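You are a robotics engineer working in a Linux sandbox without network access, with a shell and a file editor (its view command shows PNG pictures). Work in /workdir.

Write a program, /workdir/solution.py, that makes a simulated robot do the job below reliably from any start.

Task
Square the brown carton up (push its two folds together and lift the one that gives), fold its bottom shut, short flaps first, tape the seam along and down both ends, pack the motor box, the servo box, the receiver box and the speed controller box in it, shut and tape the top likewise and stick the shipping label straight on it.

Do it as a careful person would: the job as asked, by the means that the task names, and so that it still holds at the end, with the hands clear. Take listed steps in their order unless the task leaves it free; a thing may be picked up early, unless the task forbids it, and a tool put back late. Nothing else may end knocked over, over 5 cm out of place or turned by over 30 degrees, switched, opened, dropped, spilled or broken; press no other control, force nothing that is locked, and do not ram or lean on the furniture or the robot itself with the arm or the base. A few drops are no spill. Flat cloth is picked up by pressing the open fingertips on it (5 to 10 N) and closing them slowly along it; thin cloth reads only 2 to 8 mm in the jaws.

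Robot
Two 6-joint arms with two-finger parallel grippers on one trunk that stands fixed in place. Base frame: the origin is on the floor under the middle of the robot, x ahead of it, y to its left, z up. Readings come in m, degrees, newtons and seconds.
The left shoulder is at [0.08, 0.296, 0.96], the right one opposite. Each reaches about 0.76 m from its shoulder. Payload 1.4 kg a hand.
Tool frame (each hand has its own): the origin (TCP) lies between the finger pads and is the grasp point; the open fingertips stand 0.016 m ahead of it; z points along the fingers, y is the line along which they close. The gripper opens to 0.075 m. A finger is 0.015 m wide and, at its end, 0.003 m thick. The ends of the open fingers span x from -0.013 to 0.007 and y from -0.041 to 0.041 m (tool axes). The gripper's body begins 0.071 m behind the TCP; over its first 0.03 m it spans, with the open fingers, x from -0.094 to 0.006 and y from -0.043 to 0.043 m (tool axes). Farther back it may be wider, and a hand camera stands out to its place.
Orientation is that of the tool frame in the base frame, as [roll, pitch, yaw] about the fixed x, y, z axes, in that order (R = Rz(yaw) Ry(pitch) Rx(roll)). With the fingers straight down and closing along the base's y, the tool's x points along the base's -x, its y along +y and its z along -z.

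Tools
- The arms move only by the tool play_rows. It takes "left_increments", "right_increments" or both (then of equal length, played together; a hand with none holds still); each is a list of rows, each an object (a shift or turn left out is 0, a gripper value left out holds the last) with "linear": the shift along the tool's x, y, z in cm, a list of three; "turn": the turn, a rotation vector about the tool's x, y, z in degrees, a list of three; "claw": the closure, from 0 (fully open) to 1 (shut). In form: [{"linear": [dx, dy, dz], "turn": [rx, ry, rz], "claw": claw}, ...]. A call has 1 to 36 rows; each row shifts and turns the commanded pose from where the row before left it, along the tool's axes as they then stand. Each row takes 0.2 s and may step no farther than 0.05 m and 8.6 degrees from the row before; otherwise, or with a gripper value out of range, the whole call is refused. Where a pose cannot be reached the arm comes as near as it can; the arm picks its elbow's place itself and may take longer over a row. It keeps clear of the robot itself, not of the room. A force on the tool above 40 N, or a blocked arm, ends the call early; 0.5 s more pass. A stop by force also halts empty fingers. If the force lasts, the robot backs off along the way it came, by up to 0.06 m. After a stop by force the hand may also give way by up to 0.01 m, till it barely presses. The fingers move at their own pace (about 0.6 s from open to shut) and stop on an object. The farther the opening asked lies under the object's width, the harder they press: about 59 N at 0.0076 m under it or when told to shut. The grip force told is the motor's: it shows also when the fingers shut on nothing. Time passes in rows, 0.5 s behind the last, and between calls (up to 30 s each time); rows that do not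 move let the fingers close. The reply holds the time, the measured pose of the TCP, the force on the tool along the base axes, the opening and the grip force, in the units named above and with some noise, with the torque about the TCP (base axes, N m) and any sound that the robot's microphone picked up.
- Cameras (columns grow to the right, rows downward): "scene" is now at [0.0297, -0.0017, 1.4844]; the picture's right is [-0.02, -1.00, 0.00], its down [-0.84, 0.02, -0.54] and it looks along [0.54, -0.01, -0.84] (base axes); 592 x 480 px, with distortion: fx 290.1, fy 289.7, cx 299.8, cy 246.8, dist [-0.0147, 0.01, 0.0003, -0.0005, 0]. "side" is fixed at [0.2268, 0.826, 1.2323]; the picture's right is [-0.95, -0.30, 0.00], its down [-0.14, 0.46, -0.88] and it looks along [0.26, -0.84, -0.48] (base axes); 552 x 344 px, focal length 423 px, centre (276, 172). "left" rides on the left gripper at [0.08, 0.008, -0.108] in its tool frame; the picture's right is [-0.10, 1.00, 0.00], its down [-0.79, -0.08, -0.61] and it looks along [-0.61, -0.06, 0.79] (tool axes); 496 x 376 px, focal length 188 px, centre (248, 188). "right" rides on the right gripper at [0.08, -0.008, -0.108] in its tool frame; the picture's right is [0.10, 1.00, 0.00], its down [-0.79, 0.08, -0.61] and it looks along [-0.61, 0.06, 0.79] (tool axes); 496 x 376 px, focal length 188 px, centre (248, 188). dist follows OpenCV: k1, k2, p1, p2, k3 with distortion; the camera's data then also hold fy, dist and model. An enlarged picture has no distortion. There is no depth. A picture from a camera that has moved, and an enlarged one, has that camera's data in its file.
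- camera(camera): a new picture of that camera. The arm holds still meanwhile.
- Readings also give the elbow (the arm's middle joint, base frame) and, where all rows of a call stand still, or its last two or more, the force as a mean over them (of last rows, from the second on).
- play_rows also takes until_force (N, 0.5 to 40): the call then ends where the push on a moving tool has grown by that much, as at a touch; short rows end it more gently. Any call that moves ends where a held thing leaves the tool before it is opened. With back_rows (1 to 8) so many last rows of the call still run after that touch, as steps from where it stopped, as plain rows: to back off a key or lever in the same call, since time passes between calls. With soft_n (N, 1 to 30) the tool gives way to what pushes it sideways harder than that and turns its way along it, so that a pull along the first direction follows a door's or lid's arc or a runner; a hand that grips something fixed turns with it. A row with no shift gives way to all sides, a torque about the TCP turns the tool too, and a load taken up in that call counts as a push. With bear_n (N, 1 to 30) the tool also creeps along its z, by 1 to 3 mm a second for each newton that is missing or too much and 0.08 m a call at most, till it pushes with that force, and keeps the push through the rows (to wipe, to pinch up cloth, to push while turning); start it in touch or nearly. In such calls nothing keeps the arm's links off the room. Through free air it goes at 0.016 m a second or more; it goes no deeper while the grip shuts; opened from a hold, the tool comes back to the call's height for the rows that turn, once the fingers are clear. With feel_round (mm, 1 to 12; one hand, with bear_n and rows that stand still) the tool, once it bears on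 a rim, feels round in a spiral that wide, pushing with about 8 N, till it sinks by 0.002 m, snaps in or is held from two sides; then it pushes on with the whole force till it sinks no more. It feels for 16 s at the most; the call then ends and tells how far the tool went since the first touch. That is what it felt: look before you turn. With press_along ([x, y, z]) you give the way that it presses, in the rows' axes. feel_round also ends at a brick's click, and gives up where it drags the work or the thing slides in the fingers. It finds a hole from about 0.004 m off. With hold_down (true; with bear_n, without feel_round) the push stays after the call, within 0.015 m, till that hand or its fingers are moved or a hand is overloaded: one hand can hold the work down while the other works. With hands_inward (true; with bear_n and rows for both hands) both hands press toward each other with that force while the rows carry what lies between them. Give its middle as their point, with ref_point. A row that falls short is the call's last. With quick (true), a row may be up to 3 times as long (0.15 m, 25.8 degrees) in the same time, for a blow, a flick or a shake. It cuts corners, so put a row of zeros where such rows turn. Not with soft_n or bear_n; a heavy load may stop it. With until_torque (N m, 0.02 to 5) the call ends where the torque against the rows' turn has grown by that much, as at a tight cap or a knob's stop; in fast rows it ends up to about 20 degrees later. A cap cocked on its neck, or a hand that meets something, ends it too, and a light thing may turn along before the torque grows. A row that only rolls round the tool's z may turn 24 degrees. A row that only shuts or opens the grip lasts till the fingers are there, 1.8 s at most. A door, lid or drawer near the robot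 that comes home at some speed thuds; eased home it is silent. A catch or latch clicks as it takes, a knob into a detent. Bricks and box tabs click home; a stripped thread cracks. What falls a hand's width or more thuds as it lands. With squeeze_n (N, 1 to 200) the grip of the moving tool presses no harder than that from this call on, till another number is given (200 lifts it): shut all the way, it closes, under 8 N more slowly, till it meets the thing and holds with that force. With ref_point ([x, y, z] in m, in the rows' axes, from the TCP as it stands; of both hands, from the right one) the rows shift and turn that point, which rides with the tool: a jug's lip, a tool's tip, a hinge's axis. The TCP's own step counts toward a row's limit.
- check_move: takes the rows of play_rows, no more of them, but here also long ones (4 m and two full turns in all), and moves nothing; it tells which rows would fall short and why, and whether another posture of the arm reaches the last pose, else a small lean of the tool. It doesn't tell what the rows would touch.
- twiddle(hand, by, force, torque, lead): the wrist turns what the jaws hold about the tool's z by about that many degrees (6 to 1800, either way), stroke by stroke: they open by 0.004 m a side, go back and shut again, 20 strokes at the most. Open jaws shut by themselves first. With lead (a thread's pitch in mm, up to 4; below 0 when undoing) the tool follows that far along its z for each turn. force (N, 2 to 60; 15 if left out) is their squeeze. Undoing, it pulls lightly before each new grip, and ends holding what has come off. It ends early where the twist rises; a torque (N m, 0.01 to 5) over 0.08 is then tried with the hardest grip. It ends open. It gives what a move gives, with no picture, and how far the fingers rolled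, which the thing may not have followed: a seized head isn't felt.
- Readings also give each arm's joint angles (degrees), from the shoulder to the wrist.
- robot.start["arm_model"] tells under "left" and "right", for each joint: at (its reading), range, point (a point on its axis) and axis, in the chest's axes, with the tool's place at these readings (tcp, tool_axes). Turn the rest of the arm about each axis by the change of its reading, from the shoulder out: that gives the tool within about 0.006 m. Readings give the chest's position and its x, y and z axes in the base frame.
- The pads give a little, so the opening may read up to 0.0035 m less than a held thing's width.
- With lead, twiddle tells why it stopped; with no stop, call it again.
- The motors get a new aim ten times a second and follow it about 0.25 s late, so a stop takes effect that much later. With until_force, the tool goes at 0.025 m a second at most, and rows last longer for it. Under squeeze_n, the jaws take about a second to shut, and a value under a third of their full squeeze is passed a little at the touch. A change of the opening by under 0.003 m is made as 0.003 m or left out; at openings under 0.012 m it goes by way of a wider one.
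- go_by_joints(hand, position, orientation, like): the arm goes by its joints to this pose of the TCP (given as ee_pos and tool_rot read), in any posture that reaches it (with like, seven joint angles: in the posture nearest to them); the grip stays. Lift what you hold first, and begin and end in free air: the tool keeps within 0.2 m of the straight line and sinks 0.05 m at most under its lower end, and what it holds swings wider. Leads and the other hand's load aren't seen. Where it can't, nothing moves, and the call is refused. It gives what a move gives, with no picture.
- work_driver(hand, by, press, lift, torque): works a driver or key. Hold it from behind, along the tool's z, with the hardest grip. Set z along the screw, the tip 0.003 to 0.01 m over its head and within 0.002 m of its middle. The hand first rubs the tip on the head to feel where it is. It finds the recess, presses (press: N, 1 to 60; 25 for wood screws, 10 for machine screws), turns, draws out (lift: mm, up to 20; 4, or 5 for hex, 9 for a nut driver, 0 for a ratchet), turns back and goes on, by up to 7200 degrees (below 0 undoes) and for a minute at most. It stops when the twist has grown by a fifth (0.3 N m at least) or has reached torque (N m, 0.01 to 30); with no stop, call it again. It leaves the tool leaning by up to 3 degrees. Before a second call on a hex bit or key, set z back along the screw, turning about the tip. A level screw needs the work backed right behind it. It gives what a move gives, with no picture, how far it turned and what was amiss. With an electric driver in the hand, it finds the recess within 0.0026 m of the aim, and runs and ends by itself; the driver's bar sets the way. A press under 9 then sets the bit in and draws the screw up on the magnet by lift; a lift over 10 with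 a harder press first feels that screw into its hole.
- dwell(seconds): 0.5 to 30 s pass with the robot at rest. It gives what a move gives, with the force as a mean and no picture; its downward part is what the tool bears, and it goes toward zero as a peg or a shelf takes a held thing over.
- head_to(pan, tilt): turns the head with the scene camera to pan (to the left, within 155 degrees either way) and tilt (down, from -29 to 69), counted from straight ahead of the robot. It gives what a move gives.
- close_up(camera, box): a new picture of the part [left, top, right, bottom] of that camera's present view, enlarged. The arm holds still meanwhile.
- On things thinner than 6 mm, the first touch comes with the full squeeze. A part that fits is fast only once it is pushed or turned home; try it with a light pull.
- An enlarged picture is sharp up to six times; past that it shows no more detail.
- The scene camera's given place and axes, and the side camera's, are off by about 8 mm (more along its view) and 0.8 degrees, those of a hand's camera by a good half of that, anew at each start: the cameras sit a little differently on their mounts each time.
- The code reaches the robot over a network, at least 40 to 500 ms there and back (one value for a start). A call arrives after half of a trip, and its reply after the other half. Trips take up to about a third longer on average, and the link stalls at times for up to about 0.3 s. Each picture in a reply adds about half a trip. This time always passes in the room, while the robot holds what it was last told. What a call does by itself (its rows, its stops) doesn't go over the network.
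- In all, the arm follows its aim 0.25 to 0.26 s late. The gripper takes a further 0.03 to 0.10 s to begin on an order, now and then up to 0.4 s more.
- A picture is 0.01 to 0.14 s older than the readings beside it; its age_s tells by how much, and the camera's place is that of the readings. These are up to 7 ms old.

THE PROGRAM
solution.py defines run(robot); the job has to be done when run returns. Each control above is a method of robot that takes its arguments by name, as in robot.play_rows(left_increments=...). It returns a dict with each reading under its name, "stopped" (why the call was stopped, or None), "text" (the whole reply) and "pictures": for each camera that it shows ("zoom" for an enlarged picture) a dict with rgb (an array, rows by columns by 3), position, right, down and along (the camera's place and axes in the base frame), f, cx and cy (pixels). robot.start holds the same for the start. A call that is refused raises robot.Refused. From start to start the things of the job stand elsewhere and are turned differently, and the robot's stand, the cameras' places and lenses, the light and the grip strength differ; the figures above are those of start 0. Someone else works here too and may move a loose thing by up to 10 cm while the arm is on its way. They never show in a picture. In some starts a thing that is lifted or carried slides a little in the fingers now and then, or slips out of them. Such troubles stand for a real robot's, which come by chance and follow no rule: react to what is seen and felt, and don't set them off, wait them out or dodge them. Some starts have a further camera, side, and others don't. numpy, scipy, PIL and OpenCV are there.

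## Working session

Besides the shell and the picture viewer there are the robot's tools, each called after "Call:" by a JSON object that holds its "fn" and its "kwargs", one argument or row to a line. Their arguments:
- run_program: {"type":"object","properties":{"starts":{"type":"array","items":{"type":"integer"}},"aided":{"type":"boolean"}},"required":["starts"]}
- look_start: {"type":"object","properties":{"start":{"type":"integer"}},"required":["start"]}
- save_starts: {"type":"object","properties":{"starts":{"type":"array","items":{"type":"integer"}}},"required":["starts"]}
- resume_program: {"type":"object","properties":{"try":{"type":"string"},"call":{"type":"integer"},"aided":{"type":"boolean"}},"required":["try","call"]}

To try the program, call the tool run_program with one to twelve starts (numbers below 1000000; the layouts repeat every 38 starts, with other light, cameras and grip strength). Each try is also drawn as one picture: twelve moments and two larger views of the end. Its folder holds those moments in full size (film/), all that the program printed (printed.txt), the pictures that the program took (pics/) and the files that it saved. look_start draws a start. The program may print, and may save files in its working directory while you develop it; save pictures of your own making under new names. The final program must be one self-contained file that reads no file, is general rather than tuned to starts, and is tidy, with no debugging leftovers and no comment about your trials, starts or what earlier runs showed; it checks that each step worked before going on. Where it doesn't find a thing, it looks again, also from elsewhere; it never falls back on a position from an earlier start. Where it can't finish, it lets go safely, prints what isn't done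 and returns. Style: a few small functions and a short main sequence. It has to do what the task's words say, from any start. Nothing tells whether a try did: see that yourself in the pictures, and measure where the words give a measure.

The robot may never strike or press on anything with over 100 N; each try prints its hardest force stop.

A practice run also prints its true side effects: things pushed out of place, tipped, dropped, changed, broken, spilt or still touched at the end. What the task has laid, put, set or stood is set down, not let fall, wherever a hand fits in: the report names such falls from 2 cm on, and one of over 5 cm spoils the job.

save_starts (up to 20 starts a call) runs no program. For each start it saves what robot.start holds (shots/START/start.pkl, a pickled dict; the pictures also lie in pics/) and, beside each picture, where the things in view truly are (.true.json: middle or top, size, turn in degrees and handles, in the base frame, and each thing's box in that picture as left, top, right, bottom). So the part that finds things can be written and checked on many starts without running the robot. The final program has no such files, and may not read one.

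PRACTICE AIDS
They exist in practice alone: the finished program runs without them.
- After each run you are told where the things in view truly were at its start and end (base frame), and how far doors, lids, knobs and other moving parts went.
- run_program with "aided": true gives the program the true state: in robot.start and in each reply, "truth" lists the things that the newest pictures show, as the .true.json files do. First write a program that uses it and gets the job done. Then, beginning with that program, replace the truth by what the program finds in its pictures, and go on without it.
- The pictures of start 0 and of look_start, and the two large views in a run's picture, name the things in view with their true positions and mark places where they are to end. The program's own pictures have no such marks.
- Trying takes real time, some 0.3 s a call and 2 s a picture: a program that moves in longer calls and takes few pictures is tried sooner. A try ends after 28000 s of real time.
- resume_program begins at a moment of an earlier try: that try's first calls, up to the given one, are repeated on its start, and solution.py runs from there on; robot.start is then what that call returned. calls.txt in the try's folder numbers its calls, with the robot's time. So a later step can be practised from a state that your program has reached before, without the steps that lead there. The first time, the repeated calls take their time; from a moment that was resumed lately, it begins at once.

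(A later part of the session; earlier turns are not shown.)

View /workdir/v/b.png

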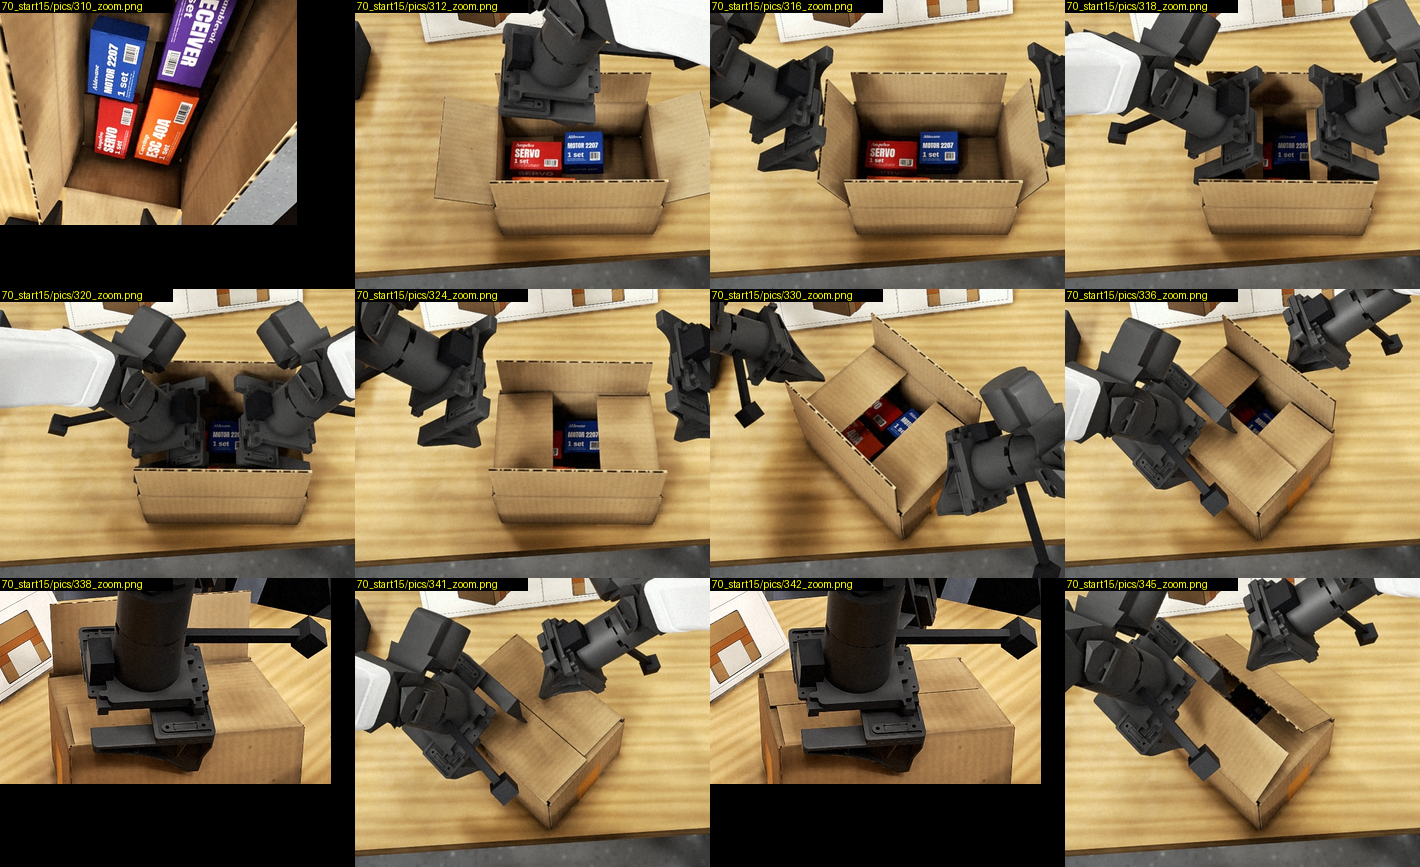

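```bash
cd /workdir && cat build.sh && cat src/base.py src/body.py src/rig.py
```

```text
#!/bin/sh
cd /workdir; cat src/base.py src/body.py src/vision0.py src/rig.py src/dev.py "$@" > solution.py; python3 -m py_compile solution.py; date
import numpy as np
import cv2
from scipy.optimize import least_squares
from scipy.spatial.distance import cdist
from scipy.spatial.transform import Rotation, Slerp

TABLE = 0.72
HANDS = ("left", "right")
OTHER = {"left": "right", "right": "left"}
SIDE = {"left": 1.0, "right": -1.0}
X, Y, Z = np.eye(3)
DOWN = np.diag([-1.0, 1.0, -1.0])
CUBE = np.array([(i, j, k) for i in (-1, 1) for j in (-1, 1) for k in (-1, 1)], float)
# name: half sizes, and the hue, its spread and the least saturation of the colour
BOXES = {"motor box": ((0.028, 0.026, 0.019), (221, 22, 0.3)),
         "servo box": ((0.0375, 0.0225, 0.015), (358, 13, 0.45)),
         "receiver box": ((0.040, 0.024, 0.012), (280, 35, 0.25)),
         "speed controller box": ((0.045, 0.025, 0.014), (20, 10, 0.62))}
OPEN = 0.075
TIP = np.array([-0.003, 0.0, 0.016])
STIFFNESS = np.array([350.0, 400, 350, 14, 14, 12])
JOINT_LOW = np.array([-148.0, -88, 2, -88, 2, -118])
JOINT_HIGH = np.array([173.0, 118, 175, 88, 178, 118])


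class Trouble(Exception):
    """A step could not be done."""


def sind(degrees):
    return np.sin(np.radians(degrees))


def cosd(degrees):
    return np.cos(np.radians(degrees))


def vec(*a):
    return np.array(a, float)


def unit(v):
    return np.asarray(v, float) / np.linalg.norm(v)


def rot(axis, degrees):
    return Rotation.from_rotvec(np.multiply.outer(np.radians(degrees), unit(axis))).as_matrix()


def turn_of(R):
    return Rotation.from_matrix(R).as_rotvec(degrees=True)


def heading(v):
    return np.degrees(np.arctan2(v[1], v[0]))


def wrap(a, period=360.0):
    return (a + period / 2) % period - period / 2


def frame(z, x=None, y=None):
    """Tool orientation with the fingers along z and its x (or y) axis as near as possible to the one given."""
    z = unit(z)
    if x is None:
        x = np.cross(y, z)
    x = unit(x - (x @ z) * z)
    return np.column_stack([x, np.cross(z, x), z])


def joints_for(hand, p, R):
    """The six joint angles for a tool pose, or None when it is too far."""
    s = SIDE[hand]
    w = p - 0.1663 * R[:, 2] - 0.044 * R[:, 0] - vec(0.06, 0.3 * s, 0.96)
    pan = np.degrees(np.arctan2(w[1], w[0]))
    local = rot(Z, -pan) @ R
    swing = np.degrees(np.arcsin(np.clip(local[1, 2], -1, 1)))
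    pitch = np.arctan2(-local[2, 2], local[0, 2])
    rest = (rot(Y, np.degrees(pitch)) @ rot(Z, swing)).T @ local
    roll = np.degrees(np.arctan2(rest[2, 1], rest[1, 1]))
    r, h = np.hypot(w[0], w[1]) - 0.02 - 0.074 * np.cos(pitch), w[2] + 0.074 * np.sin(pitch)
    upper, fore = 0.264, np.hypot(0.245, 0.06)
    c = (r * r + h * h - upper ** 2 - fore ** 2) / (2 * upper * fore)
    if abs(c) > 1:
        return None
    bend = np.arccos(c)
    shoulder = np.degrees(np.arctan2(r, h) - np.arctan2(fore * np.sin(bend), upper + fore * np.cos(bend)))
    elbow = np.degrees(bend + np.arctan2(0.06, 0.245))
    return vec(-s * pan, shoulder, elbow, np.degrees(pitch) - shoulder - elbow + 90, 90 + s * swing, -s * roll)


def margin(hand, p, R):
    """Degrees left to the nearest joint limit (or to the stretched elbow); below 0 the pose is out of reach."""
    q = joints_for(hand, p, R)
    if q is None:
        return -90.0
    return min((q - JOINT_LOW).min(), (JOINT_HIGH - q).min(), q[2] - 22)


def links(hand, q):
    """Origins and axes of the upper arm, the forearm, the wrist link and the tool, for one or many postures."""
    s, q = SIDE[hand], np.transpose(q)
    plane = rot(Z, -s * q[0])
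    upper = plane @ rot(Y, q[1])
    fore = upper @ rot(Y, q[2] - 90)
    link = fore @ rot(Y, q[3])
    R = link @ rot(Z, s * (q[4] - 90)) @ rot(Y, 90) @ rot(Z, -s * q[5])
    elbow = vec(0.06, 0.3 * s, 0.96) + plane @ (0.02 * X) + upper @ (0.264 * Z)
    knuckle = elbow + fore @ vec(0.245, 0, 0.06)
    wrist = knuckle + link @ (0.074 * X)
    return (elbow, upper), (knuckle, fore), (wrist, link), (wrist + R @ vec(0.044, 0, 0.1663), R)


def pose_at(hand, q):
    return links(hand, q)[-1]


LEVEL = np.eye(3)
TABLE_BLOCK = vec(0.6, 0.1, 0.36), LEVEL, vec(0.5, 0.8, 0.36)
FIXED = [(vec(0.04, 0, 0.5), LEVEL, vec(0.123, 0.44, 0.358)), (vec(-0.06, 0, 1.2), LEVEL, vec(0.04, 0.04, 0.4)),
         (vec(0.045, 0.3, 0.9), LEVEL, vec(0.062, 0.062, 0.052)), (vec(0.045, -0.3, 0.9), LEVEL, vec(0.062, 0.062, 0.052)),
         (vec(0.75, -0.8, 1.0), LEVEL, vec(0.3, 0.24, 0.5)), (vec(1.1, 0, 1.0), LEVEL, vec(0.2, 1.0, 0.5))]


def arm_balls(hand, q, gap=0.0, load=()):
    """The arm in one or many postures as balls (x, y, z, radius), fingers first, with what it holds last."""
    tool = [(-0.003, y * (gap / 2 + 0.002), 0.010, 0.006) for y in (-1, 1)]
    tool += [(x, y * (gap / 2 + 0.003), z, 0.010) for y in (-1, 1)
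             for x, z in ((-0.005, -0.008), (-0.004, -0.03), (-0.024, -0.03), (-0.004, -0.055), (-0.03, -0.055), (-0.052, -0.055))]
    tool += [(x, y, -0.086, 0.017) for x in (-0.011, -0.044, -0.077) for y in (-0.028, 0, 0.028)]
    tool += [(-0.044, 0, z, 0.033) for z in (-0.115, -0.14, -0.166)]
    tool += [(0.02, 0, -0.125, 0.008), (0.05, 0, -0.122, 0.008), (0.088, 0, -0.118, 0.02)]
    wrist = [(0, 0, 0.062, 0.038), (-0.04, 0, 0.045, 0.035), (-0.074, 0, 0, 0.045)]
    fore = [(-t, 0, 0, 0.04) for t in (0.05, 0.1, 0.15, 0.2)]
    upper = [(0, 0, 0, 0.05), (0, 0, -0.08, 0.045)]
    frames = links(hand, np.atleast_2d(q))
    balls = []
    for k, local in ((3, tool), (2, wrist), (1, fore), (0, upper), (3, load)):
        (p, R), local = frames[k], np.reshape(local, (-1, 4))
        middles = p[:, None] + local[:, :3] @ R.transpose(0, 2, 1)
        balls.append(np.concatenate([middles, np.broadcast_to(local[:, 3:], middles.shape[:2] + (1,))], axis=2))
    return np.concatenate(balls, axis=1)


def clearance(balls, blocks, others=None):
    """For each posture, the least distance from its balls to any block (middle, axes, half sizes) or other ball."""
    least = np.ones(balls.shape[:-1])
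    for middle, axes, half in blocks:
        out = np.abs((balls[..., :3] - middle) @ axes) - half
        least = np.minimum(least, np.linalg.norm(np.maximum(out, 0), axis=-1) + np.minimum(out.max(axis=-1), 0))
    if others is not None:
        apart = cdist(balls[..., :3].reshape(-1, 3), others[:, :3]) - others[:, 3]
        least = np.minimum(least, apart.min(axis=1).reshape(least.shape))
    return (least - balls[..., 3]).min(axis=-1)


def stride(a, b, step=2.0):
    return np.linspace(a, b, int(np.abs(b - a).max() / step) + 2)


def find_route(start, goal, room, keep=0.025):
    """Postures from start to goal, joined by straight lines in the joints, along which room(postures) stays clear."""
    ends = np.array([start, goal])
    tight = np.minimum(room(ends) - 0.002, keep)

    def free(a, b):
        way = stride(a, b)
        need = np.min([t + 0.0008 * np.abs(way - end).max(axis=1) for t, end in zip(tight, ends)], axis=0)
        return (room(way) >= np.minimum(need, keep)).all()
    if free(start, goal):
        return [start, goal]
    dice = np.random.default_rng(0)
    trees = [[start]], [[goal]]
    for turn in range(1500):
        grown, other = trees[turn % 2], trees[1 - turn % 2]
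        aim = np.clip(start + (goal - start) * dice.uniform() + dice.normal(0, 15 + turn / 25, 6), JOINT_LOW + 8, JOINT_HIGH - 8)
        aim[2] = max(aim[2], 28)
        way = min(grown, key=lambda w: np.linalg.norm(w[-1] - aim))
        aim = way[-1] + (aim - way[-1]) * min(1, 30 / np.linalg.norm(aim - way[-1]))
        if not free(way[-1], aim):
            continue
        grown.append(way + [aim])
        back = min(other, key=lambda w: np.linalg.norm(w[-1] - aim))
        if free(aim, back[-1]):
            way = (way + [aim] + back[::-1])[::1 - 2 * (turn % 2)]
            short, k = [start], 0
            while k < len(way) - 1:
                k = next(j for j in range(len(way) - 1, k, -1) if j == k + 1 or free(way[k], way[j]))
                short.append(way[k])
            return short
    raise Trouble("no free way for the arm")


def between(a, b, t):
    return a[0] + (b[0] - a[0]) * t, a[1] @ Rotation.from_rotvec(t * turn_of(a[1].T @ b[1]), degrees=True).as_matrix()


def jacobian(hand, q, point):
    """How a point of the tool (in tool axes) shifts for each joint's turn, in metres a radian."""
    def place(q):
        p, R = pose_at(hand, q)
        return p + R @ point
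    return np.column_stack([place(q + 0.01 * d) - place(q) for d in np.eye(6)]) / np.radians(0.01)


def loaded(hand, pose, force, point=TIP):
    """The aim that leaves the soft arm at this pose while it pushes with this force."""
    q = joints_for(hand, *pose)
    return pose_at(hand, q + np.degrees(jacobian(hand, q, point).T @ force / STIFFNESS))


def at(place, R, point=TIP):
    """The tool pose that brings a point of the tool to a place."""
    return place - R @ point, R


class Rig:
    """The robot, with its poses and pictures corrected by the calibration."""

    def __init__(self, robot):
        self.robot, self.reply = robot, robot.start
        self.zero = {hand: np.zeros(6) for hand in HANDS}
        self.mount = {camera: np.zeros(6) for camera in HANDS + ("scene",)}
        self.sent = {hand: self.read(hand) for hand in HANDS}
        self.things, self.load = {}, {hand: () for hand in HANDS}
        self.weight = {hand: (0.0, TIP) for hand in HANDS}

    def read(self, hand):
        return vec(*self.reply[hand + "_ee_pos"]), Rotation.from_euler("xyz", self.reply[hand + "_tool_rot"], degrees=True).as_matrix()

    def shifted(self, hand, pose, sign):
        q = joints_for(hand, *pose)
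        if q is None:
            raise Trouble("the %s hand cannot reach" % hand)
        return pose_at(hand, q + sign * self.zero[hand])

    def pose(self, hand):
        return self.shifted(hand, self.read(hand), 1)

    def aim(self, hand):
        return loaded(hand, self.shifted(hand, self.sent[hand], 1), -self.weight[hand][0] * Z, self.weight[hand][1])

    def order(self, hand, pose):
        return self.shifted(hand, loaded(hand, pose, self.weight[hand][0] * Z, self.weight[hand][1]), -1)

    def tip(self, hand):
        p, R = self.pose(hand)
        return p + R @ TIP

    def force(self, hand):
        return vec(*self.reply[hand + "_contact_force"])

    def gap(self, hand):
        return self.reply[hand + "_finger_gap"]

    def move(self, ways, step=0.035, turn=7.0, claw=None, **options):
        """Leads one or both hands through way points, in step with each other. Tells whether it ran to the end."""
        count = max(len(way) for way in ways.values())
        ways = {hand: [self.sent[hand]] + [self.order(hand, way[min(k, len(way) - 1)]) for k in range(count)] for hand, way in ways.items()}
        poses = {hand: [] for hand in ways}
        for k in range(count):
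            rows = int(np.ceil(max([1.0] + [max(np.linalg.norm(w[k + 1][0] - w[k][0]) / step,
                                                np.linalg.norm(turn_of(w[k][1].T @ w[k + 1][1])) / turn) for w in ways.values()])))
            for hand, w in ways.items():
                poses[hand] += [between(w[k], w[k + 1], (i + 1) / rows) for i in range(rows)]
        for first in range(0, len(poses[hand]), 36):
            call = {}
            for hand in ways:
                call[hand + "_increments"] = rows = []
                for p, R in poses[hand][first:first + 36]:
                    p0, R0 = self.sent[hand]
                    rows.append({"linear": (100 * R0.T @ (p - p0)).tolist(), "turn": turn_of(R0.T @ R).tolist()})
                    if claw is not None:
                        rows[-1]["claw"] = float(claw)
                    self.sent[hand] = p, R
            self.reply = self.robot.play_rows(**call, **options)
            if self.reply["stopped"] or "out of reach" in self.reply["text"]:
                self.sent.update({hand: self.read(hand) for hand in (HANDS if self.reply["stopped"] else ways)})
                return False
        return True

    def settle(self, goals, **options):
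        """Makes up for what the joints' friction has left of the way to a pose in free air."""
        ways = {}
        for hand, goal in goals.items():
            q = joints_for(hand, *self.aim(hand)) + joints_for(hand, *goal) - joints_for(hand, *self.pose(hand))
            ways[hand] = [pose_at(hand, q)]
        return self.move(ways, **options)

    def grip(self, hand, opening, **options):
        return self.move({hand: [self.aim(hand)]}, claw=1 - opening / OPEN, **options)


    def room(self, hand, gap=None, but=()):
        """A function that tells how much room the arm has in given postures, with all else as it stands now."""
        other = OTHER[hand]
        balls = arm_balls(other, joints_for(other, *self.pose(other)), self.gap(other), self.load[other])[0]
        blocks = FIXED + [TABLE_BLOCK] + [block for name, parts in self.things.items() if name not in but for block in parts]
        gap = self.gap(hand) if gap is None else gap
        return lambda q: clearance(arm_balls(hand, q, gap, self.load[hand]), blocks, balls)

    def route(self, hand, goal, gap=None):
        end = joints_for(hand, *goal)
        if end is None or margin(hand, *goal) < -3:
            raise Trouble("the %s hand cannot reach" % hand)
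        way = find_route(joints_for(hand, *self.aim(hand)), end, self.room(hand, max(self.gap(hand), gap or 0)))
        return [pose_at(hand, q) for a, b in zip(way, way[1:]) for q in stride(a, b, 6.0)[1:]]

    def travel(self, hand, goal, then=(), opening=None):
        """Takes a hand through free air to a pose, and straight on through further ones."""
        claw = None if opening is None else 1 - opening / OPEN
        way = self.route(hand, goal, opening) + list(then)
        if not self.move({hand: way}, step=0.045, turn=8.0, claw=claw):
            raise Trouble("the %s arm was stopped on its way" % hand)
        if np.linalg.norm(self.pose(hand)[0] - way[-1][0]) > 0.007:
            print("resync", hand, self.pose(hand)[0] - way[-1][0])
            self.sent[hand] = self.order(hand, self.pose(hand))
            self.move({hand: way[-1:]})
```

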